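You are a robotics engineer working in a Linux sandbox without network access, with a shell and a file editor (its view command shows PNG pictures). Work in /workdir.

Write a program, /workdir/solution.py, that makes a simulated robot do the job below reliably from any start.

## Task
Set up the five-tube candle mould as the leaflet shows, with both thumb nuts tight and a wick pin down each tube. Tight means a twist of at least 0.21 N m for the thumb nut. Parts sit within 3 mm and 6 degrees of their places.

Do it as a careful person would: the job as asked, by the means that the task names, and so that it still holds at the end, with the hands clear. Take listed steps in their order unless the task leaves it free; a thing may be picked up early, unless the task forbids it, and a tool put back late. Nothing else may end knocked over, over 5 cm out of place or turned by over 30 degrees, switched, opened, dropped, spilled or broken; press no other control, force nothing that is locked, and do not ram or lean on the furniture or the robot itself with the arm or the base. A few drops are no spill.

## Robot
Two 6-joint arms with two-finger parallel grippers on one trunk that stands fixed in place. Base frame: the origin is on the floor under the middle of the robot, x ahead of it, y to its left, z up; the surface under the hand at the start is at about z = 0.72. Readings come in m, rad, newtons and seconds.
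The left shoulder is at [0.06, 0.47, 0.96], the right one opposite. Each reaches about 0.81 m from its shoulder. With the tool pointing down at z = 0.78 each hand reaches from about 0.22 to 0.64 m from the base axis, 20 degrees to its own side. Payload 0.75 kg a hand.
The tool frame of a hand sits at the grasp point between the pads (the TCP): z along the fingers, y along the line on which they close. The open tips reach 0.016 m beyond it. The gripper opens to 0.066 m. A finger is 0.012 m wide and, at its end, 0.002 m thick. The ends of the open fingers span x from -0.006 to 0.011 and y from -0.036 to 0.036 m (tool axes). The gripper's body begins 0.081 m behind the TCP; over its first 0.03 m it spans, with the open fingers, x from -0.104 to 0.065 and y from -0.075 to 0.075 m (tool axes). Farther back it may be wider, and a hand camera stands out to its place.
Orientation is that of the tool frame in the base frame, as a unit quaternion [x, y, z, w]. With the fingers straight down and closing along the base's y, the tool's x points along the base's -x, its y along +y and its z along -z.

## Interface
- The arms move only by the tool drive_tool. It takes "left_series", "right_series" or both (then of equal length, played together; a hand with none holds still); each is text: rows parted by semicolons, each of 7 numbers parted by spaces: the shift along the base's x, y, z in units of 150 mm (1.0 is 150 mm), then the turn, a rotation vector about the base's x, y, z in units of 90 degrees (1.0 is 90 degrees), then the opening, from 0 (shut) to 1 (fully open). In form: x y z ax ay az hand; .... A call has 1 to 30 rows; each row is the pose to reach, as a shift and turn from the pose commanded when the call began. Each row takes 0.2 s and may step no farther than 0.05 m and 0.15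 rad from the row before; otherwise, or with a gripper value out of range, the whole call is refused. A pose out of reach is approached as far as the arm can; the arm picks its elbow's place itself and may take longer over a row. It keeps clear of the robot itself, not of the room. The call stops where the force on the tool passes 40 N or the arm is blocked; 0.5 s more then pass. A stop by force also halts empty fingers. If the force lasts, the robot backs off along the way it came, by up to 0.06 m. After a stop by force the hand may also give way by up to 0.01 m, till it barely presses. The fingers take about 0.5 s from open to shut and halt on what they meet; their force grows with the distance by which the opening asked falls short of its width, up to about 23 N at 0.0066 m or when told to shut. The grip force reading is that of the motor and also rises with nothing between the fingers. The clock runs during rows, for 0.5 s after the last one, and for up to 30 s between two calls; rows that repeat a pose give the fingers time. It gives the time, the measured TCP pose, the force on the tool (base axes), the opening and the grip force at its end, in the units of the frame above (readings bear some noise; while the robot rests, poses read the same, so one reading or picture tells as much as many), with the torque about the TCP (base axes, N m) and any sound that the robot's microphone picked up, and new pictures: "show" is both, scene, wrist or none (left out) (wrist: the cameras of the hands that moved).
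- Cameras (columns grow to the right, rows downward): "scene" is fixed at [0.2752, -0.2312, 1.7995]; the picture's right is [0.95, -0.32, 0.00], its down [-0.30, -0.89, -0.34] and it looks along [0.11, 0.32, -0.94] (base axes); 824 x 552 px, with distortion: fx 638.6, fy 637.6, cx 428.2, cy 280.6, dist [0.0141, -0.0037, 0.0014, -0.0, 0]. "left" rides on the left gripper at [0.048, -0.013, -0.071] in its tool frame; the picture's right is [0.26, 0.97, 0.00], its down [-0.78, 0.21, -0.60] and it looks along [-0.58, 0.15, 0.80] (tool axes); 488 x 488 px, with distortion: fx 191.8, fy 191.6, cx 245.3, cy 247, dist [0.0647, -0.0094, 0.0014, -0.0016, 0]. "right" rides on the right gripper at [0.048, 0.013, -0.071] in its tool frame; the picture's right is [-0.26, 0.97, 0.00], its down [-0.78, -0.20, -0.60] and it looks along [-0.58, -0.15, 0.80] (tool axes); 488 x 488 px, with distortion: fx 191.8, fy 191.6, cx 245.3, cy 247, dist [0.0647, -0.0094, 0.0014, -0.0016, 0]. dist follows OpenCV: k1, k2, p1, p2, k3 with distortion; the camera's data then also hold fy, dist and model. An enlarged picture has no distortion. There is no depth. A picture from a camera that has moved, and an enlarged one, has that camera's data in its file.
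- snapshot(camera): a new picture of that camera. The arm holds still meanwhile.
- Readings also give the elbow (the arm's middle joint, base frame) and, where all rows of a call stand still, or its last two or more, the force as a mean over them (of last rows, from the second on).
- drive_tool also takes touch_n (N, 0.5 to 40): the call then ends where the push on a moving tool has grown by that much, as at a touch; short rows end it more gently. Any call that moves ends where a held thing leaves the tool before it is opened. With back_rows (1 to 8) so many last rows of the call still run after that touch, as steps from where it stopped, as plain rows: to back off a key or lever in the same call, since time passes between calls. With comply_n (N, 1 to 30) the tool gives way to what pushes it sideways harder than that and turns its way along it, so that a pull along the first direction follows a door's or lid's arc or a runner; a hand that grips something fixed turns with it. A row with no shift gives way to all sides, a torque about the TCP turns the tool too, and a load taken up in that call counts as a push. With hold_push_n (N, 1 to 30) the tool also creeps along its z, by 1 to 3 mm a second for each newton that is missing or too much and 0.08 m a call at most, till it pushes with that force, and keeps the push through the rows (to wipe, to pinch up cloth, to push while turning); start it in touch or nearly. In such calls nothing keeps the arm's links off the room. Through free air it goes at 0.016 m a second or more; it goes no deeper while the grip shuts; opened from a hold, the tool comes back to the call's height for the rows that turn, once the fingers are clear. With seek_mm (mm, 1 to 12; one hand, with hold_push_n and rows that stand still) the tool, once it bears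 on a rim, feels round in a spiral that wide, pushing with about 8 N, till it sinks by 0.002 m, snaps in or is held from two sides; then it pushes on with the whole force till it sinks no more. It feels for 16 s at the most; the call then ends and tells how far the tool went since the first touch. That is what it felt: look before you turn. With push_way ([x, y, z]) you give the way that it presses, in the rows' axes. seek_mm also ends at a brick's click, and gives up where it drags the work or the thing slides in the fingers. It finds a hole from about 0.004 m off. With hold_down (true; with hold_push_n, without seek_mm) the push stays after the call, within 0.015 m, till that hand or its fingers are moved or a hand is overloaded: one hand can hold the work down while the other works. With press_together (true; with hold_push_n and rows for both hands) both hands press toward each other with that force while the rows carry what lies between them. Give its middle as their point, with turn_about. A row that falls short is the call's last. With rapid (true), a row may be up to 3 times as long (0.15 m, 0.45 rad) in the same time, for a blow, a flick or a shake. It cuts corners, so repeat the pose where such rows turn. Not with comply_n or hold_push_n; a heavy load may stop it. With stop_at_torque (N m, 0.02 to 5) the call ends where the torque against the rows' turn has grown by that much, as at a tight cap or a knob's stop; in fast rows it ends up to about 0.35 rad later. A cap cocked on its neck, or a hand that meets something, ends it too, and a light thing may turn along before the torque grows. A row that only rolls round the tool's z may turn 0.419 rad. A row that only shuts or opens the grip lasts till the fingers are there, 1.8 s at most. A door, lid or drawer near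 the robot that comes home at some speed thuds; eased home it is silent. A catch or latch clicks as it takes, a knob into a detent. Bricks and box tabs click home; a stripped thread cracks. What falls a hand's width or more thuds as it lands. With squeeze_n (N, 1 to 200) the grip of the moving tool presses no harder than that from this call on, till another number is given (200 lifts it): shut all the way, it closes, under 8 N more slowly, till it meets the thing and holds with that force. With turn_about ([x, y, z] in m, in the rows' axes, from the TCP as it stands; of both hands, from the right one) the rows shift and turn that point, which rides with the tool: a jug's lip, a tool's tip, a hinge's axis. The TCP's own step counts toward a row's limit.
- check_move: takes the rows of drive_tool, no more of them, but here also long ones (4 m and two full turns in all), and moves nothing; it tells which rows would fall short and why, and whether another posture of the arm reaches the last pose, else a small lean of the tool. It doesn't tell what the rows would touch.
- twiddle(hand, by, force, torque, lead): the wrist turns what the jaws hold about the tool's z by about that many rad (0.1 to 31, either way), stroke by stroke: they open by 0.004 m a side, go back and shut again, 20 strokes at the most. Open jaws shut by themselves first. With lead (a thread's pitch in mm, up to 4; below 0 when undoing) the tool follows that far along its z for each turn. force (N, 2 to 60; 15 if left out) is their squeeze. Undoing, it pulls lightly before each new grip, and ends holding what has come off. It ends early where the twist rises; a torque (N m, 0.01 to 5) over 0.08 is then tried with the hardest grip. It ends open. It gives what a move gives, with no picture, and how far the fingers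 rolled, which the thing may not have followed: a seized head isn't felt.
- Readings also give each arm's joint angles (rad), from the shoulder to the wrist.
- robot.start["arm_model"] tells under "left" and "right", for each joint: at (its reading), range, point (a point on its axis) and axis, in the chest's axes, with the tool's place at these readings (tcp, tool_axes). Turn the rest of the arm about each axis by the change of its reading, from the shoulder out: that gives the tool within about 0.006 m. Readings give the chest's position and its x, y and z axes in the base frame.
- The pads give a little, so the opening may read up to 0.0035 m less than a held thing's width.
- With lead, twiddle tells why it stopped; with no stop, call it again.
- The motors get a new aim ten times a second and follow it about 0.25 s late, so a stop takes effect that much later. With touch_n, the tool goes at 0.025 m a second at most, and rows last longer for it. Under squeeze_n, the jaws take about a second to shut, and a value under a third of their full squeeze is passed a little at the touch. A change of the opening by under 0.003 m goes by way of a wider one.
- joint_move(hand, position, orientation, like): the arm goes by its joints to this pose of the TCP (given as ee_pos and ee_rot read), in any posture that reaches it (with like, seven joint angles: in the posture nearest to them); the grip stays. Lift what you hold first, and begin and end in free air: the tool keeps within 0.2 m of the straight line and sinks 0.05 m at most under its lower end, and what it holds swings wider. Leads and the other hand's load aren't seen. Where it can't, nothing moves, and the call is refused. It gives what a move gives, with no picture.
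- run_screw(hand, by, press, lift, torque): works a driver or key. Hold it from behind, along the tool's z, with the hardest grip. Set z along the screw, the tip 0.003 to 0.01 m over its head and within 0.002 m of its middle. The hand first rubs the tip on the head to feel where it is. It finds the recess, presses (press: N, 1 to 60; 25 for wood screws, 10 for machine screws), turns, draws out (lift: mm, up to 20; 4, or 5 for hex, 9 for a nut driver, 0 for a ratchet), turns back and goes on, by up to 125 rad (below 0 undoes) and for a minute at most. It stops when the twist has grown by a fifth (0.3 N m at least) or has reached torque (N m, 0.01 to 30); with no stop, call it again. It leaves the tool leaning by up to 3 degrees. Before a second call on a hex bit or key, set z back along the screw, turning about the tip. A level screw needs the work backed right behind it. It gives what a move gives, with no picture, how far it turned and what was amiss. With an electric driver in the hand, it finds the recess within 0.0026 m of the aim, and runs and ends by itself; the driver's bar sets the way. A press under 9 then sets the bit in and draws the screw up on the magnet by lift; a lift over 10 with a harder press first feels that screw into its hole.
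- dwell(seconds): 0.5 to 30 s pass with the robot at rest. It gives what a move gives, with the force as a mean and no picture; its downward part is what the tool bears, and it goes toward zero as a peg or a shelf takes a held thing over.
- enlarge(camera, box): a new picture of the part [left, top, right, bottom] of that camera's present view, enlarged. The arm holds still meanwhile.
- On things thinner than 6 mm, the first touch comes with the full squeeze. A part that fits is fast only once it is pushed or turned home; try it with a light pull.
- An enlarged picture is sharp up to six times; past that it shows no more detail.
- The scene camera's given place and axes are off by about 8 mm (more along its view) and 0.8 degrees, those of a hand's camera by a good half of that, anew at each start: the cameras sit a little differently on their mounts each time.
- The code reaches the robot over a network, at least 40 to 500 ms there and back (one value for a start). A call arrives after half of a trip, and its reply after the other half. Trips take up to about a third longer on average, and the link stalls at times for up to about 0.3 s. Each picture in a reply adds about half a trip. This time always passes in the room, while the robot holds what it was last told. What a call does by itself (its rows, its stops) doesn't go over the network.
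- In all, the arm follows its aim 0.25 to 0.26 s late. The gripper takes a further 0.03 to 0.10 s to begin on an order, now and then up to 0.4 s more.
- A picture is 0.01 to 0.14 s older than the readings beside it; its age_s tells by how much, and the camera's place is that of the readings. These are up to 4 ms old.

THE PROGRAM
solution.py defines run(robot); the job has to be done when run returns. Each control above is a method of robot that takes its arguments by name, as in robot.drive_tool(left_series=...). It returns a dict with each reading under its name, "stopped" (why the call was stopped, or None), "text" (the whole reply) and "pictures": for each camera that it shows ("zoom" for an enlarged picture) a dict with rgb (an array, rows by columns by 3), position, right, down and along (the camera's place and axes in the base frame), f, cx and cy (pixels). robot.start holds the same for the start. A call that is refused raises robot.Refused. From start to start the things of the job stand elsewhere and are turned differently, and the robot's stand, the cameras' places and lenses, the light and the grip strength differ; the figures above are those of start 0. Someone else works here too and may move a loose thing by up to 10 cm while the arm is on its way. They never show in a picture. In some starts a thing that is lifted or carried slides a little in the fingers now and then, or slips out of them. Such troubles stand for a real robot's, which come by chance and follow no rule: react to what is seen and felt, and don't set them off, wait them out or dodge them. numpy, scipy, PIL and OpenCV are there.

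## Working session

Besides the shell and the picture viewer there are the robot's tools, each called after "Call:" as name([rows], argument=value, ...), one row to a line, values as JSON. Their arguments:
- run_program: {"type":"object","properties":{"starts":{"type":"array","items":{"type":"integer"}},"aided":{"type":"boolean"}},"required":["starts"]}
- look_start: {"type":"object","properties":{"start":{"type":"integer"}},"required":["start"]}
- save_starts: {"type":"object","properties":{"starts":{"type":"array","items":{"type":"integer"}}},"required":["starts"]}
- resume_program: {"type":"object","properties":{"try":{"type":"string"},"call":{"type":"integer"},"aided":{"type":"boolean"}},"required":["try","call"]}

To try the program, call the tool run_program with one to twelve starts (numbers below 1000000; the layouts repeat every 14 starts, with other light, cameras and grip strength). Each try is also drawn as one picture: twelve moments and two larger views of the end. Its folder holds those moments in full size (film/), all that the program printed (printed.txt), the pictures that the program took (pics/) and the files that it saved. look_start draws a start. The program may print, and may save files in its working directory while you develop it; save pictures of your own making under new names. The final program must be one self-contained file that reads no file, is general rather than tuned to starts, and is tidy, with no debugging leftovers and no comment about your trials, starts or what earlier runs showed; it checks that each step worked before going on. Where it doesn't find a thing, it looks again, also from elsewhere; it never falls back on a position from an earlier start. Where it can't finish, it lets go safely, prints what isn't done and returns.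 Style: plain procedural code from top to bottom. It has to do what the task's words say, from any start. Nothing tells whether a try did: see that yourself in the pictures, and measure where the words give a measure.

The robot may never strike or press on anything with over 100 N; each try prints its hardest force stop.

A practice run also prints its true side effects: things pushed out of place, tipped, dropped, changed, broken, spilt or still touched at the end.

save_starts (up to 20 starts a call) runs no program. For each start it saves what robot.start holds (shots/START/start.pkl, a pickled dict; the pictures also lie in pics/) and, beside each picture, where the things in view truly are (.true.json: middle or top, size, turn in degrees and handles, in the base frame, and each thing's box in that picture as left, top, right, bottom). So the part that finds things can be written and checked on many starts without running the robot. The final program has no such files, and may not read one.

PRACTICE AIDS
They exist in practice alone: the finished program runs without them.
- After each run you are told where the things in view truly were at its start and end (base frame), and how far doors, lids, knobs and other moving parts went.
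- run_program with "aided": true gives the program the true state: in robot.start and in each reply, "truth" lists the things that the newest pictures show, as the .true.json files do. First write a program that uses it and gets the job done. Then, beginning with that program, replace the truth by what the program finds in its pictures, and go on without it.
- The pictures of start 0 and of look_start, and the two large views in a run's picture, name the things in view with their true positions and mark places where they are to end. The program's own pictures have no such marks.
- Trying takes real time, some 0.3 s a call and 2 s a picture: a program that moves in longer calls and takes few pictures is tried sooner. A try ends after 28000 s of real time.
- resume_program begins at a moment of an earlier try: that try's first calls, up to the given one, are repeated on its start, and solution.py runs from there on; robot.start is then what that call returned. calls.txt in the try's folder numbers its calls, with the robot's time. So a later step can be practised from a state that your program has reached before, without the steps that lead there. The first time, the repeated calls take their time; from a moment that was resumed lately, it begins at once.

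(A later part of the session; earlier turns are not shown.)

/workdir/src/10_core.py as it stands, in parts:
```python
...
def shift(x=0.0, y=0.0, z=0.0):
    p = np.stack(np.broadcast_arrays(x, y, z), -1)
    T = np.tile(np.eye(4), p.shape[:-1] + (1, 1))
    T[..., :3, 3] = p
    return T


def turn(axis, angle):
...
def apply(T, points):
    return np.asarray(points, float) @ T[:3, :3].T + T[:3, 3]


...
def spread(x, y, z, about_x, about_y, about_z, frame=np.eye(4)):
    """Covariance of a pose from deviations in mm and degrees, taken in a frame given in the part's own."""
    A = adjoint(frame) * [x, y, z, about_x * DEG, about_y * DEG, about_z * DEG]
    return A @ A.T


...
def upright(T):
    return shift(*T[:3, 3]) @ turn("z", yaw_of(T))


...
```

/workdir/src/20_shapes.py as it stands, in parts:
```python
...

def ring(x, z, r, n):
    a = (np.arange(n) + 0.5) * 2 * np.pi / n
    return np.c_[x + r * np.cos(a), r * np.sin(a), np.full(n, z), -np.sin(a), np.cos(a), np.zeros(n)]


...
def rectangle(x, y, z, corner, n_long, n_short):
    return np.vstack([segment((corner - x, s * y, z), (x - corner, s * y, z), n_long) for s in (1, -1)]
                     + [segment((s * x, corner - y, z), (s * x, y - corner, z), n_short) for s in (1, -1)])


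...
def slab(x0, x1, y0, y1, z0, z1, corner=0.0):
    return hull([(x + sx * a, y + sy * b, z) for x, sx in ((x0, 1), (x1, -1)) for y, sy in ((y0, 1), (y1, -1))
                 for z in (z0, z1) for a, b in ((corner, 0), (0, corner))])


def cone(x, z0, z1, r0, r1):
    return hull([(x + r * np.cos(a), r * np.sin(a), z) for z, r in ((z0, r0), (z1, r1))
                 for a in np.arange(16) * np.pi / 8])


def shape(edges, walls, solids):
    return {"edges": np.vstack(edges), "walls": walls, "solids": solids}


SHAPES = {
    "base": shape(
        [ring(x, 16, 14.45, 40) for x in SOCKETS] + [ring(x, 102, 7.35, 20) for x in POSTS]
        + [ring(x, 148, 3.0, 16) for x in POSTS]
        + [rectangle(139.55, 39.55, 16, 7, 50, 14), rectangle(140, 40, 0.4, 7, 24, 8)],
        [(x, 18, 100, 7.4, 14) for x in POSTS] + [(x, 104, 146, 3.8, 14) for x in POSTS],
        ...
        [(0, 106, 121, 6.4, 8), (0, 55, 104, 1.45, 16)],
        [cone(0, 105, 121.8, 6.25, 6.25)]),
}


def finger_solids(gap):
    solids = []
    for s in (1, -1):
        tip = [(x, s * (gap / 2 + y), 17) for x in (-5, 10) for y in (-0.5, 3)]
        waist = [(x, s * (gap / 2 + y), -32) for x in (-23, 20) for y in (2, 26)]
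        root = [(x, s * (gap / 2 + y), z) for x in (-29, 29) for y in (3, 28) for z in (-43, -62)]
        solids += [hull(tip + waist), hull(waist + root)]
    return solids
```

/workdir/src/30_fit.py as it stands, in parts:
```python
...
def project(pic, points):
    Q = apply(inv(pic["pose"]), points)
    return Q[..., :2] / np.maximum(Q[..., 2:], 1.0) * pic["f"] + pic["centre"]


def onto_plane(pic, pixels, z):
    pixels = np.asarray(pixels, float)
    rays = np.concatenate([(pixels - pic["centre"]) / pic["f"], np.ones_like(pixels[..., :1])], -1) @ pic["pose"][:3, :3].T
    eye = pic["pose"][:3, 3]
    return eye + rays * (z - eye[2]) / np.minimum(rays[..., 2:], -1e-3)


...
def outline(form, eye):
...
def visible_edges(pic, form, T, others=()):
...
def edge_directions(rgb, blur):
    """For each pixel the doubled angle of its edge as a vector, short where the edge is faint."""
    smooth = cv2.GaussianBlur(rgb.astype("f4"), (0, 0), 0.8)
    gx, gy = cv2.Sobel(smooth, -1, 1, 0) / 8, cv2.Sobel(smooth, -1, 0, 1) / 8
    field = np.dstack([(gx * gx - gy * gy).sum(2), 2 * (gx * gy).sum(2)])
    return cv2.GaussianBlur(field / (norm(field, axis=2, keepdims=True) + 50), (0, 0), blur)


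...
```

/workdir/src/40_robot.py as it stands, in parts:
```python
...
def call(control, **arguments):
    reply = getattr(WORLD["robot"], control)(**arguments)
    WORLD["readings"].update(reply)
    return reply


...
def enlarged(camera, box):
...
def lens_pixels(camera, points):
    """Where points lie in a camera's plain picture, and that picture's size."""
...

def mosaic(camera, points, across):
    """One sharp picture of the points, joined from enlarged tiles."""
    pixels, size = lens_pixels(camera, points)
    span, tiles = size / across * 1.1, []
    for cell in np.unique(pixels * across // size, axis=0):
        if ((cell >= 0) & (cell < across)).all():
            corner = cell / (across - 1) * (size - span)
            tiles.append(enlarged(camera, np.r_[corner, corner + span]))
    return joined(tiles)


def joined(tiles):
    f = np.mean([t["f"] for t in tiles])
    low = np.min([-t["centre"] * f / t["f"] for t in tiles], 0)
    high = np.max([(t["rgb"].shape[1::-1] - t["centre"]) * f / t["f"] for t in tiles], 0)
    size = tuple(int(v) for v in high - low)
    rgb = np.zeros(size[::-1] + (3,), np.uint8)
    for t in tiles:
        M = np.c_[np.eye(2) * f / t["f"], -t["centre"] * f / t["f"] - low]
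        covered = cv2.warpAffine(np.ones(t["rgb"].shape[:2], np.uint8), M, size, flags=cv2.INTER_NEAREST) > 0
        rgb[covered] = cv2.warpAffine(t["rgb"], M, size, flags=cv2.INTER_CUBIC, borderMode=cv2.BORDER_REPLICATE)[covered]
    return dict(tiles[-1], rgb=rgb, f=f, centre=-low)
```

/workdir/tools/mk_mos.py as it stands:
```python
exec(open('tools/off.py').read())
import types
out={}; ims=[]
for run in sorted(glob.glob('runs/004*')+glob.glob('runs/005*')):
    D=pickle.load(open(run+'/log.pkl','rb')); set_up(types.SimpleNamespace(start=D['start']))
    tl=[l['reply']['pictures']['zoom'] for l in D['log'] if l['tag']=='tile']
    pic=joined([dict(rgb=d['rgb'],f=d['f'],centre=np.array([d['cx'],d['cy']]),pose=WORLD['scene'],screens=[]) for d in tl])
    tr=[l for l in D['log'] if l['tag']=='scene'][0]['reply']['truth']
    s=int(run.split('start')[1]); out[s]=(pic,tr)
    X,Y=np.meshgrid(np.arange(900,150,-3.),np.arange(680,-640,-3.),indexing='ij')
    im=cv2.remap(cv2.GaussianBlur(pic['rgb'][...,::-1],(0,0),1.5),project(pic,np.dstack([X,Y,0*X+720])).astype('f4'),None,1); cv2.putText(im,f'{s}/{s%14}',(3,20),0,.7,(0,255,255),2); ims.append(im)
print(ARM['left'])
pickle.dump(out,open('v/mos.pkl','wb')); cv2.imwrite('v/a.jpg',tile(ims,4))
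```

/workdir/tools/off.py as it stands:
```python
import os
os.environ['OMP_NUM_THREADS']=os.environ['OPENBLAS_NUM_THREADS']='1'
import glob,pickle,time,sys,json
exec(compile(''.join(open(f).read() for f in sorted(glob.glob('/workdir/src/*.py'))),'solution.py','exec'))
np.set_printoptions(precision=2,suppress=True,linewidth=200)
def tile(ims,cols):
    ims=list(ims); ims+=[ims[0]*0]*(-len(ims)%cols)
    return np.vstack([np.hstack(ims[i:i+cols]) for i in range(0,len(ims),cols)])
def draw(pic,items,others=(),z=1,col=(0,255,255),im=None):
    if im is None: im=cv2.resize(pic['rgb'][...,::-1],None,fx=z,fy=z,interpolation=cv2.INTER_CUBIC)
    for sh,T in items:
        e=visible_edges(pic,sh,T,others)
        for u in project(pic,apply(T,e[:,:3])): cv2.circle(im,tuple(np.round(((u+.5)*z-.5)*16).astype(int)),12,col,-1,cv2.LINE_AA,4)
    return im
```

View /workdir/start0/pics/000_scene.png

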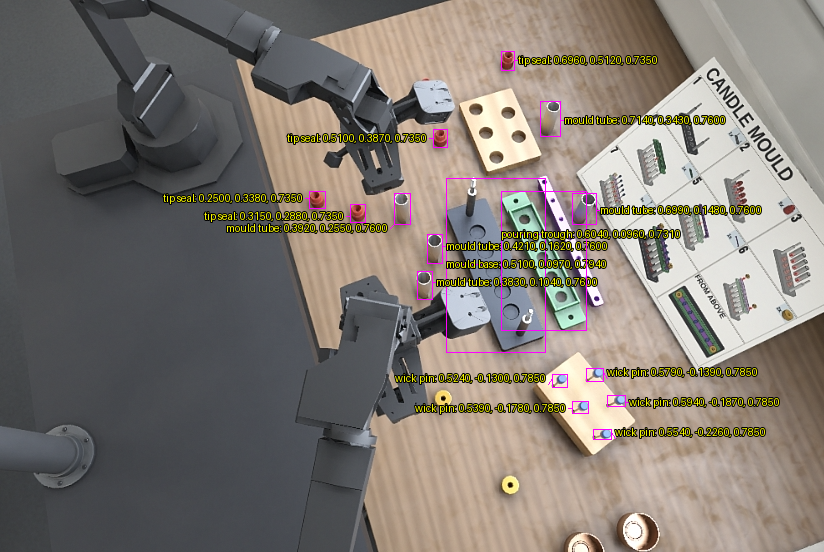

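```bash
cd /workdir && cat exp/base0.py && cat exp/e3.py && OMP_NUM_THREADS=1 python3 tools/mk_mos.py
```

```text
import numpy as np, cv2, pickle, time
from scipy.spatial.transform import Rotation as Rot
np.set_printoptions(precision=4,suppress=True,linewidth=200)
S={}
LOG=[]
def rv(v): return Rot.from_rotvec(v).as_matrix()
def lg(R): return Rot.from_matrix(R).as_rotvec()
def call(name,tag=None,**k):
    t=time.time()
    r=getattr(S['robot'],name)(**k)
    if 'left_ee_pos' in r or 'right_ee_pos' in r: S['last']={**S['last'],**r}
    LOG.append(dict(name=name,tag=tag,args=k,reply=r,cmd={h:(S['cmd'][h][0].copy(),S['cmd'][h][1].copy()) for h in S['cmd']},last={a:b for a,b in S['last'].items() if a!='pictures'},dt=time.time()-t))
    return r
def pose(h):
    return np.array(S['last'][h+'_ee_pos']),Rot.from_quat(S['last'][h+'_ee_rot']).as_matrix()
def init(robot):
    S['robot']=robot; S['last']=robot.start
    S['cmd']={h:pose(h) for h in ('left','right')}; S['grip']={h:min(1,robot.start[h+'_finger_gap']/.066) for h in ('left','right')}
def toolR(yaw,tilt=0):
    return rv([0,0,np.radians(yaw)])@rv([0,-np.radians(tilt),0])@np.diag([-1.,1,-1])
def rows(h,poses):
    p0,R0=S['cmd'][h]
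    return ';'.join(' '.join('%.5f'%x for x in [*((p-p0)/.15),*(lg(R@R0.T)/(np.pi/2)),g]) for p,R,g in poses)
def play(h,poses,tag=None,**k):
    for i in range(0,len(poses),30):
        ps=poses[i:i+30]; s=rows(h,ps)
        S['cmd'][h]=(ps[-1][0],ps[-1][1]); S['grip'][h]=ps[-1][2]
        r=call('drive_tool',tag,**{h+'_series':s},**k)
        if r['stopped']: print('STOP',r['stopped']); break
    return r
def line(h,p,R=None,g=None,step=.03,ast=.12,start=None):
    p0,R0=start or S['cmd'][h]; p=np.array(p,float)
    R=R0 if R is None else R; g=S['grip'][h] if g is None else g
    w=lg(R@R0.T); n=int(max(1,np.ceil(np.linalg.norm(p-p0)/step),np.ceil(np.linalg.norm(w)/ast)))
    return [(p0+(p-p0)*i/n,rv(w*i/n)@R0,g) for i in range(1,n+1)]
def move(h,p,R=None,g=None,step=.03,ast=.12,tag=None,**k):
    return play(h,line(h,p,R,g,step,ast),tag,**k)
def err(h):
    p,R=pose(h); pc,Rc=S['cmd'][h]
    return np.r_[(p-pc)*1000,np.degrees(lg(R@Rc.T))].round(2)
def proj(c,P):
    d=np.array(P)-c['position']; z=d@c['along']; x=d@c['right']/z; y=d@c['down']/z
    if 'dist' in c:
        k1,k2,p1,p2,k3=c['dist']; r=x*x+y*y; s=1+k1*r+k2*r*r
        x,y=x*s+2*p1*x*y+p2*(r+2*x*x),y*s+p1*(r+2*y*y)+2*p2*x*y
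    return np.stack([x*c['f']+c['cx'],y*c.get('fy',c['f'])+c['cy']],-1)
def zoom_scene(P,z=6,tag=None):
    c=S['robot'].start['pictures']['scene']; u,v=proj(c,P); w,h=412/z,276/z
    u=np.clip(u,w,824-w); v=np.clip(v,h,552-h)
    return call('enlarge',tag,camera='scene',box=[int(u-w),int(v-h),int(u+w),int(v+h)])
def park():
    move('left',[.2,.25,1.02],toolR(-45)); move('left',[.06,.2,1.0],toolR(-90))
    move('right',[.2,-.25,1.02],toolR(45)); move('right',[.06,-.2,1.0],toolR(90))
def run(robot):
    init(robot)
    try: main(robot)
    finally: pickle.dump(dict(start=robot.start,log=LOG),open('log.pkl','wb'))
def main(robot):
    t0=time.time()
    for h in SG:
        p,R=np.array([.25,-SG[h]*.25,1.02]),toolR(SG[h]*45)
        call('joint_move','sync',hand=h,position=list(p),orientation=list(Rot.from_matrix(R).as_quat())); S['cmd'][h]=(p,R)
        move(h,[.06,-SG[h]*.2,1.0],toolR(SG[h]*90))
    r=call('snapshot','scene',camera='scene')
    b=np.array([t for t in r['truth'] if t['name']=='mould base'][0]['centre']); b[2]=.74
    c=r['pictures']['scene']; G=proj(c,np.array([[x,y,.74] for x in np.arange(.22,.78,.02) for y in np.arange(-.45,.56,.02)]))
    for u in (0,257,514):
        for v in (0,172,345):
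            if ((G[:,0]>u+20)&(G[:,0]<u+290)&(G[:,1]>v+15)&(G[:,1]<v+192)).any(): call('enlarge','tile',camera='scene',box=[u,v,u+310,v+207])
    rng=np.random.default_rng(int(b[0]*1000))
    for h in SG:
        home=S['cmd'][h]
        qs=[]
        while len(qs)<6:
            R=toolR(rng.uniform(-180,180),rng.uniform(-35,30)); p=np.r_[b[:2]+rng.uniform(-.25,.25,2),rng.uniform(.92,1.0)]
            q=ik(h,p,R)
            if q is None or p[0]>.56 or p[0]<.2 or q[1]>1.1 or q[2]<.5: continue
            d=R.T@(b-p)-[.048,0,-.071]; d/=np.linalg.norm(d)
            if d[2]>.9 and -.4<d[0]<.0: qs.append(q)
        qs.sort(key=lambda q:q[5])
        move(h,[.28,-SG[h]*.2,1.0],toolR(SG[h]*45))
        for i,q in enumerate(qs):
            jmove(h,q,g=[1,.4,.7,1,.2,1][i],tag='go'); call('dwell',seconds=.5)
            call('enlarge','w'+h,camera=h,box=[84,0,404,320])
            if i in(0,1,4): call('enlarge','tips',camera=h,box=[160,140,330,310])
            for k in range(3):
                dq=rng.choice([-1,1],6)*np.array([.012,.04,.03,.02,.015,.02]); n=[2,4,8][k]
                play(h,[(*fk(h,q+dq*(j+1)/n),S['grip'][h]) for j in range(n)],'lag%d'%n); q=q+dq
            if i==2:
                for k in range(3): call('dwell','creep',seconds=1.5)
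        move(h,[.28,-SG[h]*.2,1.0],toolR(SG[h]*45))
        move(h,*home)
    print(t0%1000,time.time()-t0)
{'shoulder': array([ 60., 470., 960.]), 'upper': np.float64(305.8969434302998), 'fore': np.float64(300.00208332609964), 'hand': np.float64(199.74568831391585), 'crook': np.float64(0.19591363615349328), 'offset': array([0., 0., 0., 0., 0., 0.]), 'remount': array([[1., 0., 0., 0.],
       [0., 1., 0., 0.],
       [0., 0., 1., 0.],
       [0., 0., 0., 1.]]), 'gap': 66.0, 'held': None, 'slack': array([0., 0., 0., 0., 0., 0.]), 'rest': array([0.34, 0.06, 1.62, 0.  , 1.49, 0.34]), 'mount': array([[  0.26,  -0.78,  -0.58,  48.19],
       [  0.97,   0.21,   0.15, -13.29],
       [ -0.  ,  -0.6 ,   0.8 , -70.78],
       [  0.  ,   0.  ,   0.  ,   1.  ]])}
```

View /workdir/v/a.jpg

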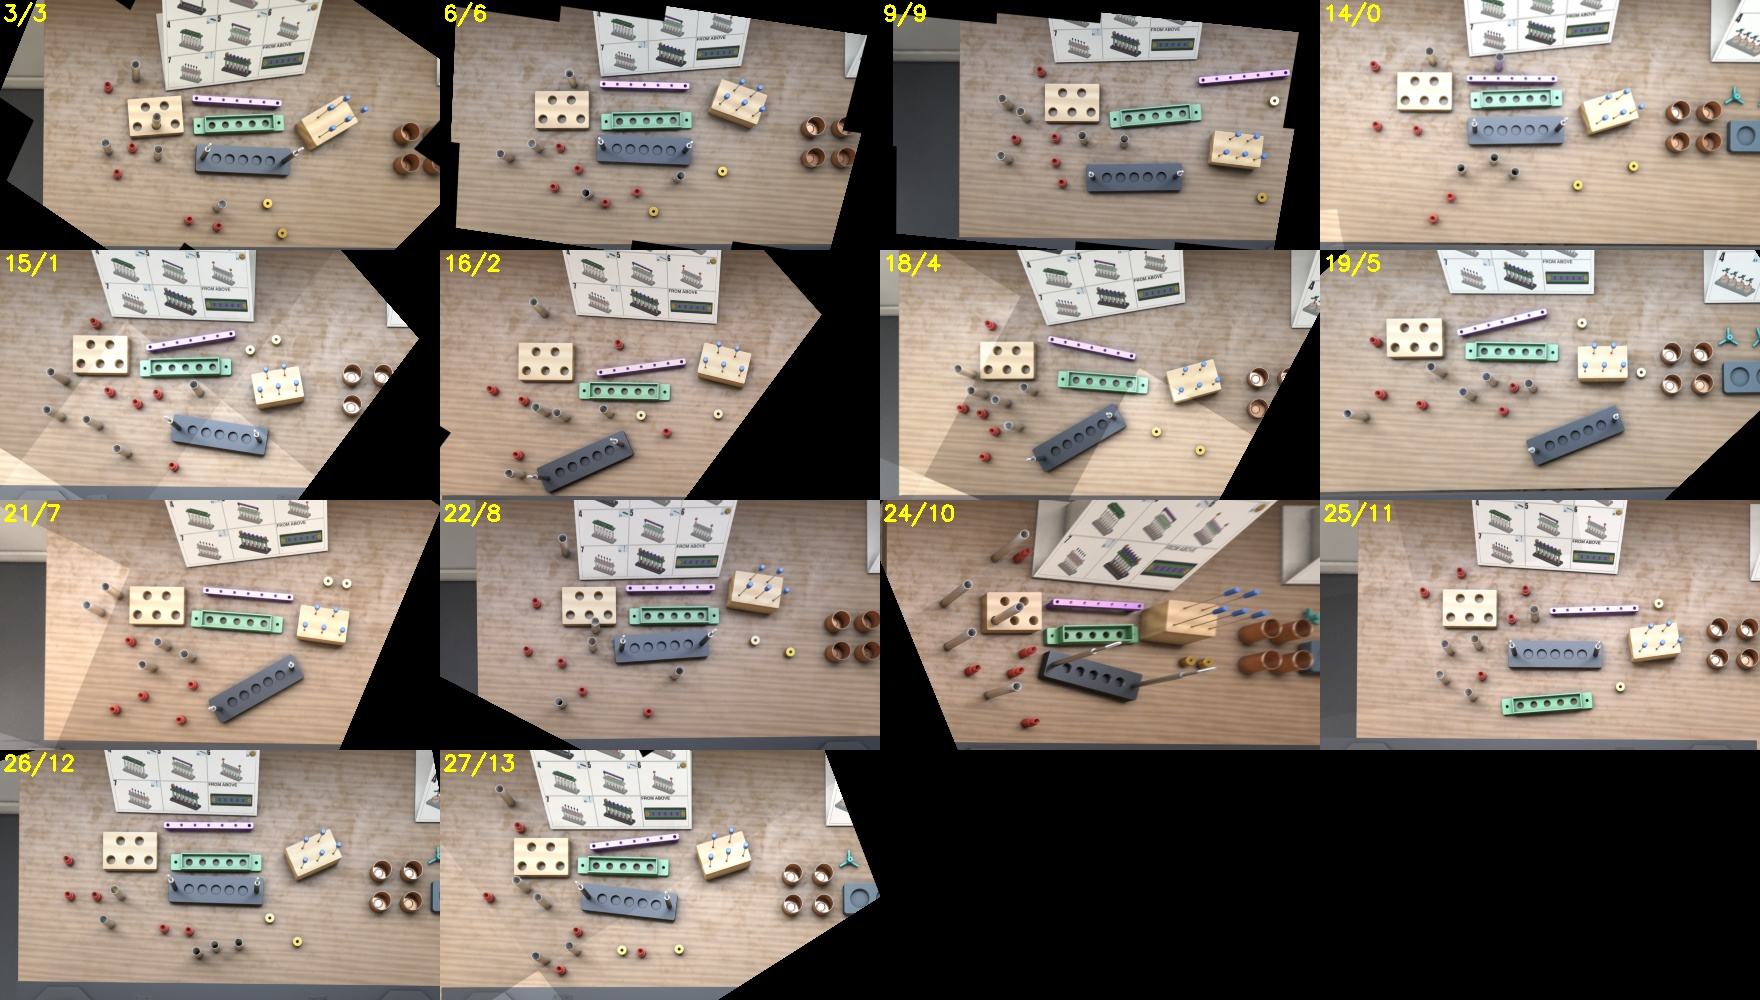

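```bash
cd /workdir && cat tools/lag.py | head -60; cat > /tmp/a.py <<'E'
exec(open('tools/off.py').read())
M=pickle.load(open('v/mos.pkl','rb'))
print({t['name'] for s in M for t in M[s][1]})
print(M[26][1][0])
names=set()
for f in glob.glob('shots/*/pics/*.true.json'):
    d=json.load(open(f))
    for t in (d if isinstance(d,list) else d.get('things',d)):
        if t['name'] not in names: names.add(t['name']); print(t)
ims=[]
for s,(x,y),z in ((26,(598,290),740),(9,(592,110),740),(26,(590,-250),770),(19,(555,-165),770)):
    pic=M[s][0]
    X,Y=np.meshgrid(np.arange(x+110,x-110,-.5),np.arange(y+110,y-110,-.5),indexing='ij')
    ims.append(cv2.remap(pic['rgb'][...,::-1],project(pic,np.dstack([X,Y,0*X+z])).astype('f4'),None,cv2.INTER_CUBIC))
cv2.imwrite('v/a.jpg',tile(ims,4))
E
python3 /tmp/a.py
```

```text
for f in('base0','kin0','vis0'): exec(open(f'exp/{f}.py').read())
import glob
def U(h,q):
    s=SG[h]; a=(Ry(q[1])@[.05955,0,.3])[2]; b=(Ry(q[1]+q[2]-np.pi/2)[:,0]*.3)[2]; p,R=fk(h,q)
    return 9.81*(.8*.7*a+.75*(a+.55*b)+.75*((p+R@[-.02,0,-.11])[2]-.96))
def grav(h,q): return np.array([(U(h,q+e*1e-4)-U(h,q))/1e-4 for e in np.eye(6)])
out=[]
for run in sorted(glob.glob('runs/005*')):
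    D=pickle.load(open(run+'/log.pkl','rb'))['log']
    for a,l in zip(D,D[1:]):
        if l['tag'] and l['tag'].startswith('lag'):
            h='left' if 'left_series' in l['args'] else 'right'
            qc=ik(h,*l['cmd'][h]); q=np.delete(l['last'][h+'_joint angles'],2); q0=np.delete(a['last'][h+'_joint angles'],2); qa=ik(h,*a['cmd'][h])
            if qc is None or qa is None: continue
            out.append(dict(run=run,h=h,n=int(l['tag'][3:]),e=qc-q,s=np.sign(qc-qa),mv=q-q0,g=grav(h,q),q=q))
        if l['tag']=='creep' and run[-2:] in('14','15'):
            print(run,h,((ik(h,*l['cmd'][h])-np.delete(a['last'][h+'_joint angles'],2))*1000).round(0),np.array(l['last'][h+'_ee_pos'])*1000-np.array(a['last'][h+'_ee_pos'])*1000,l['last']['t']-a['last']['t'])
pickle.dump(out,open('v/lag.pkl','wb'))
for n in (2,4,8):
  for j in range(6):
    o=[d for d in out if d['n']==n]
    A=np.array([[1,d['g'][j],d['s'][j],d['s'][j]*abs(d['g'][j])] for d in o]); y=np.array([d['e'][j] for d in o])*1000
    x=np.linalg.lstsq(A,y,rcond=1e-5)[0]; print(n,j,x.round(2),(A@x-y).std().round(2),np.percentile(A[:,1],[5,95]).round(2))
for run in sorted({d['run'] for d in out})[:6]:
  for h in SG:
    o=[d for d in out if d['run']==run and d['h']==h]; X=[]
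    for j in range(6):
        A=np.array([[1,d['s'][j]] for d in o]); y=np.array([d['e'][j] for d in o])*1000; x=np.linalg.lstsq(A,y)[0]; X.append([*x,(A@x-y).std()])
    print(run[-2:],h[0],*np.array(X).T.round(1))
{'mould tube', 'mould base', 'wick pin', 'tip seal'}
{'name': 'mould base', 'centre': [0.46, 0.059, 0.794], 'size': [0.28, 0.08, 0.148], 'yaw': -91.0, 'tilt': 0, 'foot_top_z': [0.72, 0.868]}
{'name': 'mould base', 'centre': [0.438, -0.042, 0.794], 'size': [0.28, 0.08, 0.148], 'yaw': -92.0, 'tilt': 0, 'foot_top_z': [0.72, 0.868], 'box': [411, 229, 540, 322]}
{'name': 'tip seal', 'centre': [0.472, 0.287, 0.735], 'size': [0.026, 0.026, 0.03], 'yaw': -177.0, 'tilt': 0, 'foot_top_z': [0.72, 0.75], 'box': [300, 366, 316, 382]}
{'name': 'mould tube', 'centre': [0.297, 0.032, 0.76], 'size': [0.024, 0.024, 0.08], 'yaw': -34.0, 'tilt': 0, 'foot_top_z': [0.72, 0.8], 'box': [473, 360, 491, 384]}
{'name': 'wick pin', 'centre': [0.496, -0.253, 0.785], 'size': [0.013, 0.013, 0.123], 'yaw': -59.0, 'tilt': 1, 'foot_top_z': [0.724, 0.847], 'box': [540, 183, 552, 207]}
{'name': 'pouring trough', 'centre': [0.292, -0.017, 0.731], 'size': [0.27, 0.048, 0.022], 'yaw': -85.0, 'tilt': 0, 'foot_top_z': [0.72, 0.742], 'box': [410, 310, 555, 382]}
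```

View /workdir/v/a.jpg

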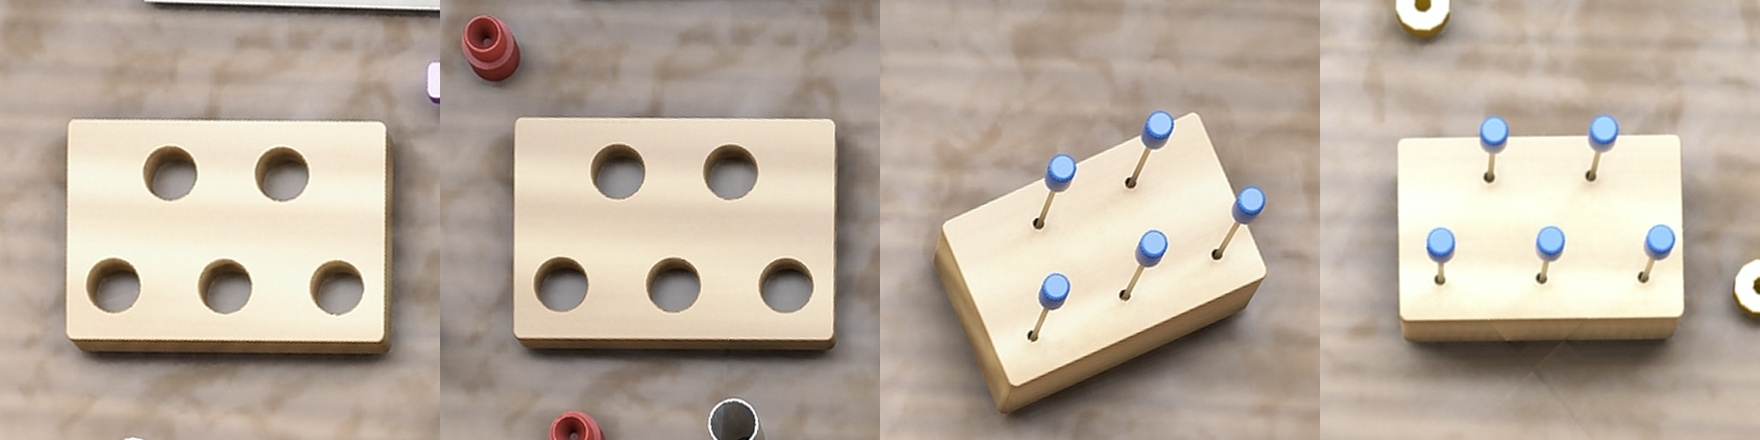

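```bash
cd /workdir && python3 - <<'E'
import re
s=open('src/20_shapes.py').read()
s=s.replace('''def ring(x, z, r, n):
    a = (np.arange(n) + 0.5) * 2 * np.pi / n
    return np.c_[x + r * np.cos(a), r * np.sin(a),''','''def ring(x, z, r, n, y=0.0):
    a = (np.arange(n) + 0.5) * 2 * np.pi / n
    return np.c_[x + r * np.cos(a), y + r * np.sin(a),''')
s=s.replace('''        [cone(0, 105, 121.8, 6.25, 6.25)]),
}''','''        [cone(0, 105, 121.8, 6.25, 6.25)]),
    "rack": shape(
        [ring(28 * i, 30, 13.2, 32, 28 * (-1) ** (i + 1)) for i in range(-2, 3)]
        + [rectangle(79, 54, 30, 4, 30, 20), rectangle(79, 54, 0.4, 4, 16, 10)],
        [],
        [slab(-79, 79, -54, 54, 0, 30, 2)]),
    "block": shape(
        [ring(25 * i, 50, 2.6, 6, 25 * (-1) ** (i + 1)) for i in range(-2, 3)]
        + [rectangle(70, 45, 50, 4, 30, 20), rectangle(70, 45, 0.4, 4, 16, 10)],
        [],
        [slab(-70, 70, -45, 45, 0, 50, 2)]),
}''')
open('src/20_shapes.py','w').write(s)
s=open('src/40_robot.py').read()
a=s.index('def mosaic(')
s=s[:a]+'''def mosaic(camera, points, across):
    """One sharp picture of the points, joined from enlarged tiles that are brought to one exposure."""
    pixels, size = lens_pixels(camera, points)
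    plain = call("snapshot", camera=camera)["pictures"][camera]["rgb"]
    span, tiles = size / across * 1.1, []
    for cell in np.unique(pixels * across // size, axis=0):
        if ((cell >= 0) & (cell < across)).all():
            corner = cell / (across - 1) * (size - span)
            left, top, right, bottom = np.r_[corner, corner + span].astype(int)
            tile = enlarged(camera, (left, top, right, bottom))
            gain = np.median(plain[top:bottom, left:right]) / max(np.median(tile["rgb"]), 1)
            tiles.append(dict(tile, rgb=cv2.convertScaleAbs(tile["rgb"], alpha=gain)))
    return joined(tiles)


'''+s[s.index('def joined('):]
open('src/40_robot.py','w').write(s)
s=open('tools/mk_mos.py').read()
s=s.replace("tl=[l['reply']['pictures']['zoom'] for l in D['log'] if l['tag']=='tile']","""plain=[l for l in D['log'] if l['tag']=='scene'][0]['reply']['pictures']['scene']['rgb']; tl=[]
    for l in D['log']:
        if l['tag']=='tile':
            d=l['reply']['pictures']['zoom']; a,b,c,e=l['args']['box']; tl.append(dict(d,rgb=cv2.convertScaleAbs(d['rgb'],alpha=np.median(plain[b:e,a:c])/np.median(d['rgb']))))""")
open('tools/mk_mos.py','w').write(s)
E
python3 tools/mk_mos.py >/dev/null
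cat > /tmp/a.py <<'E'
exec(open('tools/off.py').read())
M=pickle.load(open('v/mos.pkl','rb'))
pic=M[24][0]; print(pic['rgb'].shape,pic['pose'])
cv2.imwrite('v/a.jpg',cv2.resize(pic['rgb'][...,::-1],None,fx=.75,fy=.75,interpolation=cv2.INTER_AREA))
for s in range(14):
    d=json.load(open(glob.glob(f'shots/{s}/pics/*scene.json')[0])); print(s,d['position'],d['along'],d['f'])
E
python3 /tmp/a.py
```

```text
(1464, 2184, 3) [[  -0.93   -0.19    0.33   92.3 ]
 [  -0.38    0.47   -0.79 1119.9 ]
 [  -0.     -0.86   -0.51 1502.3 ]
 [   0.      0.      0.      1.  ]]
0 [0.2752, -0.2312, 1.7995] [0.1086, 0.3216, -0.9406] 638.6
1 [0.2269, 0.4711, 1.7324] [0.1608, -0.375, -0.913] 540.5
2 [0.1815, -0.2248, 1.9068] [0.2003, 0.3776, -0.9041] 727.5
3 [0.1403, 0.236, 1.7981] [0.2975, -0.2024, -0.933] 601.1
4 [0.2168, -0.1819, 1.7168] [0.1868, 0.2398, -0.9527] 643.7
5 [0.1399, 0.5034, 2.0856] [0.1823, -0.3135, -0.9319] 719.7
6 [0.2559, 0.1146, 1.7716] [0.1959, -0.0287, -0.9802] 627.9
7 [0.2642, -0.1772, 1.835] [0.1273, 0.2548, -0.9586] 538.8
8 [0.2158, 0.1391, 1.764] [0.2412, -0.1094, -0.9643] 498.1
9 [0.2381, -0.0219, 1.8649] [0.1623, -0.0161, -0.9866] 685.2
10 [0.2388, -0.0354, 1.7588] [0.2706, 0.2078, -0.94] 572.9
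11 [-0.0422, 0.1767, 2.0669] [0.3334, -0.0927, -0.9382] 756.3
12 [0.1484, 0.3357, 1.764] [0.2945, -0.2983, -0.9079] 581.1
13 [0.0955, 0.1636, 2.1132] [0.2306, -0.0116, -0.973] 756.3
```

View /workdir/v/a.jpg

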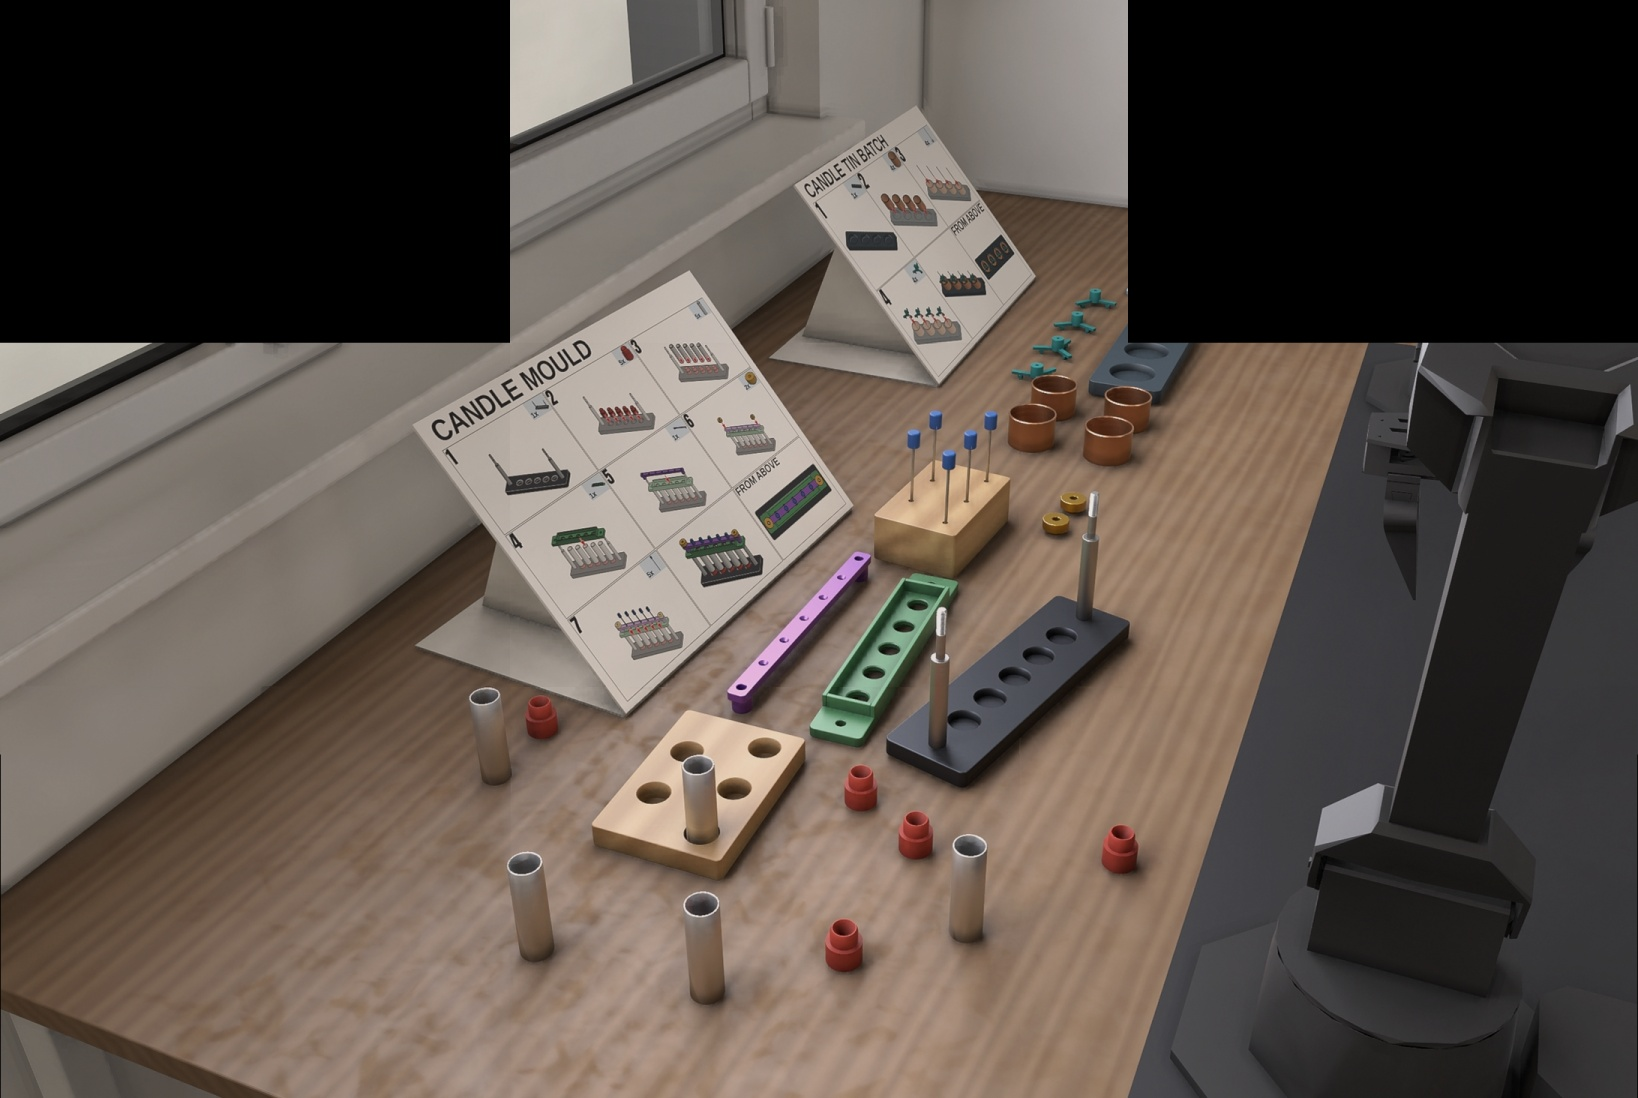

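```bash
cd /workdir && sed -i 's/ring(28 \* i, 30, 13.2/ring(28 * i, 20, 13.4/; s/rectangle(79, 54, 30, 4, 30, 20), rectangle(79, 54, 0.4/rectangle(79.7, 54.7, 20, 4, 30, 20), rectangle(80, 55, 0.4/; s/slab(-79, 79, -54, 54, 0, 30, 2)/slab(-79.7, 79.7, -54.7, 54.7, 0, 20, 2)/' src/20_shapes.py && cat > src/50_find.py <<'E'
# ---------------------------------------------------------------- finding things on the table

COUNT = {"base": 1, "trough": 1, "bar": 1, "rack": 1, "block": 1, "seal": 5, "pin": 5, "nut": 2, "tube": 5}

# Range of hue (degrees) and of saturation by which a kind of thing is known.
COLOURS = {"base": (170, 300, 0.0, 0.6), "trough": (80, 175, 0.07, 1), "bar": (255, 335, 0.05, 1),
           "rack": (10, 70, 0.0, 1), "block": (10, 70, 0.0, 1), "seal": (335, 375, 0.4, 1),
           "pin": (185, 250, 0.15, 1), "nut": (34, 75, 0.0, 1), "tube": (0, 360, 0.0, 0.25)}

# The ways a thing can rest: its pose over a point of the table, and the height of its clearest edges.
ON_SIDE = turn("y", np.pi / 2)
STANDING = {"base": 16, "trough": 22, "bar": 22, "rack": 20, "block": 50, "seal": 30, "pin": 122, "nut": 12, "tube": 80}


def colour_mask(rgb, kind):
    low, high, pale, strong = COLOURS[kind]
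    hue, saturation, value = cv2.split(cv2.cvtColor(rgb.astype("f4") / 255, cv2.COLOR_RGB2HSV))
    tinted = ((hue - low) % 360 <= high - low) & (saturation >= pale) & (saturation <= strong) & (value > 0.02)
    washed_out = (value > 0.93) & (saturation < 0.1) & (kind in ("bar", "nut", "rack", "block"))
    return tinted | washed_out | (value < 0.6) & (saturation < 0.1) & (value > 0.02) & (kind == "base")


def top_view(pic, z, step):
    """The picture laid onto a level plane (rows along x, columns along y), and the points of its pixels."""
    x, y = np.meshgrid(np.arange(130, 880, step), np.arange(-600, 680, step), indexing="ij")
    points = np.dstack([x, y, np.full(x.shape, z)])
    pixel = norm(points[len(x) // 2].mean(0) - pic["pose"][:3, 3]) / pic["f"]
    smooth = cv2.GaussianBlur(pic["rgb"], (0, 0), max(0.3, 0.35 * step / pixel))
    return cv2.remap(smooth, project(pic, points).astype("f4"), None, cv2.INTER_LINEAR), points


def candidates(pic, kind, rest, height, known, n):
    """The n likeliest poses of a thing that rests in the given way, by edges that no known thing explains."""
    form, z = SHAPES[kind], WORLD["table"] + height
    step = 2.0 if COUNT[kind] == 1 else 1.0
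    view, points = top_view(pic, z, step)
    field = edge_directions(view, 0.7)
    for thing in known:
        edges = visible_edges(pic, SHAPES[thing["kind"]], thing["pose"])
        ends = np.stack([apply(thing["pose"], edges[:, :3] + s * edges[:, 3:]) for s in (-2, 2)], 1)
        cells = (onto_plane(pic, project(pic, ends), z) - points[0, 0])[..., 1::-1] / step
        cv2.polylines(field, list(cells.round().astype("i4")), False, (0, 0), 2)
    edges = outline(form, apply(inv(rest), [0, 0, 1000.0]) + 0.01)
    edges = edges[np.abs(apply(rest, edges[:, :3])[:, 2] - height) < 5.5]
    half = int(np.abs(apply(rest, edges[:, :3])[:, :2]).max() * 1.25 / step) + 2
    yaws = np.arange(0, 180, 1.5) if COUNT[kind] == 1 else [0] if abs(rest[2, 2]) > 0.9 else np.arange(0, 360, 6)
    colour = colour_mask(view, kind).astype("f4")
    best, best_yaw = np.full(colour.shape, -1, "f4"), np.zeros(colour.shape)
    for yaw in np.multiply(yaws, DEG):
        T = turn("z", yaw) @ rest
        cells = (apply(T, edges[:, :3])[:, :2] / step + half).round().astype("i4")
        dx, dy = (edges[:, 3:] @ T[:2, :3].T).T
        kernel = np.zeros((3, 2 * half + 1, 2 * half + 1), "f4")
        np.add.at(kernel[0], tuple(cells.T), (dx * dx - dy * dy) / len(cells))
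        np.add.at(kernel[1], tuple(cells.T), -2 * dx * dy / len(cells))
        cv2.fillConvexPoly(kernel[2], cv2.convexHull(cells[:, ::-1].copy()), 1)
        share = cv2.filter2D(colour, -1, kernel[2] / kernel[2].sum())
        votes = sum(cv2.filter2D(field[..., i], -1, kernel[i]) for i in (0, 1)) * np.minimum(0.3 + 1.4 * share, 1)
        best_yaw[votes > best] = yaw
        best = np.maximum(best, votes)
    peaks = np.argwhere((best == maximum_filter(best, 15)) & (best > 0.1))
    peaks = sorted(map(tuple, peaks), key=lambda p: -best[p])[:n]
    return [(best[p], shift(*points[p][:2], WORLD["table"]) @ turn("z", best_yaw[p]) @ rest) for p in peaks]


E
cat > /tmp/a.py <<'E'
exec(open('tools/off.py').read())
M=pickle.load(open('v/mos.pkl','rb')); WORLD['table']=720.
for s in M:
    pic,tr=M[s]; known=[]; print('==',s)
    for kind,n in COUNT.items():
        t=time.time(); R=[]
        for v,T in candidates(pic,kind,np.eye(4),STANDING[kind],known,n+3):
            cov=spread(3,3,12,1,1,1.5) if kind=='base' else spread(2,2,2.5,.2,.2,1.5 if n==1 else 10 if kind=='nut' else .01)
            r=fit([pic],SHAPES[kind],T,cov,known,draws=8); R.append((v,r))
        R.sort(key=lambda r:-r[0]-r[1]['score'])
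        known+=[dict(kind=kind,pose=r['pose']) for v,r in R[:n]]
        if kind=='base':
            B=known[0]['pose']; U=upright(B); U[2,3]=720; pic['pose']=U@inv(B)@pic['pose']; known[0]['pose']=U
        f=lambda R:' '.join('%d/%d'%(v*100,r['score']*100) for v,r in R)
        print(kind,f(R[max(0,n-2):n]),'|',f(R[n:n+2]),end=';  ')
    print()
    pic.pop('smooth')
E
time python3 /tmp/a.py
```

```text
== 3
base 67/76 | 50/43 52/42;  trough 90/75 | 78/47 79/33;  bar 72/83 | 60/68 58/65;  rack 54/57 | 52/58 42/37;  block 66/62 | 48/46 53/38;  seal 79/66 77/66 | 32/27 34/24;  pin 70/72 79/61 | 35/23 30/19;  nut 83/72 81/69 | 44/41 31/40;  tube 78/71 74/75 | 52/46 53/43;  
== 6
base 68/76 | 54/42 54/41;  trough 86/76 | 80/50 78/34;  bar 76/83 | 60/66 57/65;  rack 59/58 | 58/59 45/37;  block 64/57 | 44/44 40/25;  seal 76/64 76/62 | 25/36 31/27;  pin 80/59 65/68 | 50/37 54/32;  nut 84/74 84/72 | 29/42 33/36;  tube 81/67 76/69 | 64/38 59/42;  
== 9
base 70/72 | 56/38 54/38;  trough 89/73 | 79/47 79/46;  bar 70/83 | 59/66 59/66;  rack 61/57 | 59/57 46/35;  block 61/57 | 44/24 46/22;  seal 80/67 77/64 | 31/23 32/22;  pin 66/67 66/66 | 42/35 43/32;  nut 87/71 79/65 | 22/45 21/19;  tube 79/72 80/70 | 65/30 51/25;  
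== 14
base 68/74 | 54/42 54/42;  trough 88/75 | 79/50 78/30;  bar 75/78 | 62/63 62/62;  rack 60/60 | 59/60 40/39;  block 67/65 | 56/52 54/43;  seal 76/66 76/63 | 27/29 27/28;  pin 58/71 53/70 | 60/52 50/48;  nut 83/75 82/75 | 44/41 29/46;  tube 78/67 74/70 | 64/52 63/53;  
== 15
base 66/68 | 52/36 50/36;  trough 90/69 | 78/42 74/43;  bar 75/78 | 61/62 58/62;  rack 61/58 | 60/58 44/37;  block 65/59 | 42/28 45/23;  seal 79/69 78/63 | 40/18 37/19;  pin 65/65 64/65 | 48/30 46/25;  nut 84/70 83/71 | 39/39 35/38;  tube 77/64 73/66 | 75/50 69/43;  
== 16
base 72/70 | 56/40 56/38;  trough 88/71 | 78/46 78/33;  bar 78/82 | 62/65 59/65;  rack 60/58 | 59/58 44/35;  block 68/63 | 57/49 50/39;  seal 81/67 79/67 | 28/20 30/14;  pin 72/64 69/67 | 27/18 24/16;  nut 85/76 83/73 | 33/37 21/31;  tube 78/69 76/66 | 62/30 54/38;  
== 18
base 73/70 | 56/39 55/39;  trough 88/74 | 77/48 79/35;  bar 76/83 | 64/67 63/66;  rack 61/62 | 58/60 44/38;  block 67/64 | 58/50 50/53;  seal 81/66 78/68 | 28/17 27/0;  pin 66/69 58/71 | 32/44 32/24;  nut 82/74 81/72 | 49/50 26/39;  tube 74/69 74/68 | 79/55 63/33;  
== 19
base 66/66 | 53/38 52/39;  trough 89/69 | 80/45 78/31;  bar 74/77 | 62/62 60/61;  rack 61/60 | 59/60 42/38;  block 65/60 | 53/49 50/34;  seal 79/64 77/60 | 33/25 31/25;  pin 63/65 63/61 | 68/35 67/30;  nut 86/74 86/73 | 49/49 47/43;  tube 79/65 80/64 | 77/52 75/41;  
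== 21
base 69/68 | 55/39 55/37;  trough 89/69 | 79/44 81/34;  bar 73/76 | 64/62 62/61;  rack 61/60 | 56/58 45/35;  block 63/61 | 55/43 53/43;  seal 77/62 76/59 | 32/26 29/17;  pin 68/64 67/65 | 20/33 20/31;  nut 86/71 84/71 | 29/41 27/34;  tube 76/65 74/64 | 62/32 44/42;  
== 22
base 65/73 | 52/38 51/38;  trough 89/70 | 78/46 76/41;  bar 72/81 | 61/64 59/64;  rack 58/58 | 58/56 45/37;  block 69/57 | 40/42 40/25;  seal 79/64 77/60 | 32/25 37/15;  pin 81/54 80/52 | 69/35 50/34;  nut 86/70 85/65 | 39/37 20/36;  tube 81/66 65/63 | 55/42 56/39;  
== 24
base 64/61 | 47/32 49/30;  trough 86/61 | 69/37 49/14;  bar 67/73 | 54/60 53/59;  rack 55/53 | 53/49 43/35;  block 58/58 | 42/29 42/25;  seal 75/64 72/57 | 36/28 39/24;  pin 68/56 71/53 | 43/37 42/32;  nut 69/54 64/53 | 26/39 16/45;  tube 80/63 71/69 | 36/30 38/28;  
== 25
base 69/75 | 54/41 54/40;  trough 88/63 | 78/38 79/37;  bar 56/81 | 44/65 43/65;  rack 60/58 | 59/57 44/36;  block 58/55 | 55/52 53/49;  seal 81/71 81/68 | 30/26 25/28;  pin 63/65 58/64 | 47/26 40/27;  nut 85/73 81/72 | 35/41 36/35;  tube 76/68 75/65 | 71/50 71/46;  
== 26
base 68/76 | 53/42 54/41;  trough 87/76 | 79/49 77/48;  bar 75/83 | 61/65 60/65;  rack 60/59 | 58/58 44/37;  block 59/56 | 55/34 42/40;  seal 81/68 80/67 | 32/27 31/18;  pin 68/66 67/67 | 65/33 49/38;  nut 86/75 83/75 | 47/48 48/45;  tube 80/70 80/70 | 72/53 76/46;  
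== 27
base 67/76 | 51/41 51/40;  trough 89/76 | 78/47 78/47;  bar 68/83 | 59/66 59/66;  rack 61/62 | 60/60 44/41;  block 66/59 | 56/47 53/41;  seal 82/67 81/63 | 34/29 35/27;  pin 67/70 62/63 | 46/33 45/26;  nut 82/73 81/72 | 35/41 28/48;  tube 79/70 75/71 | 75/52 71/50;  
real	5m3.201s
user	4m24.882s
sys	0m3.032s
```

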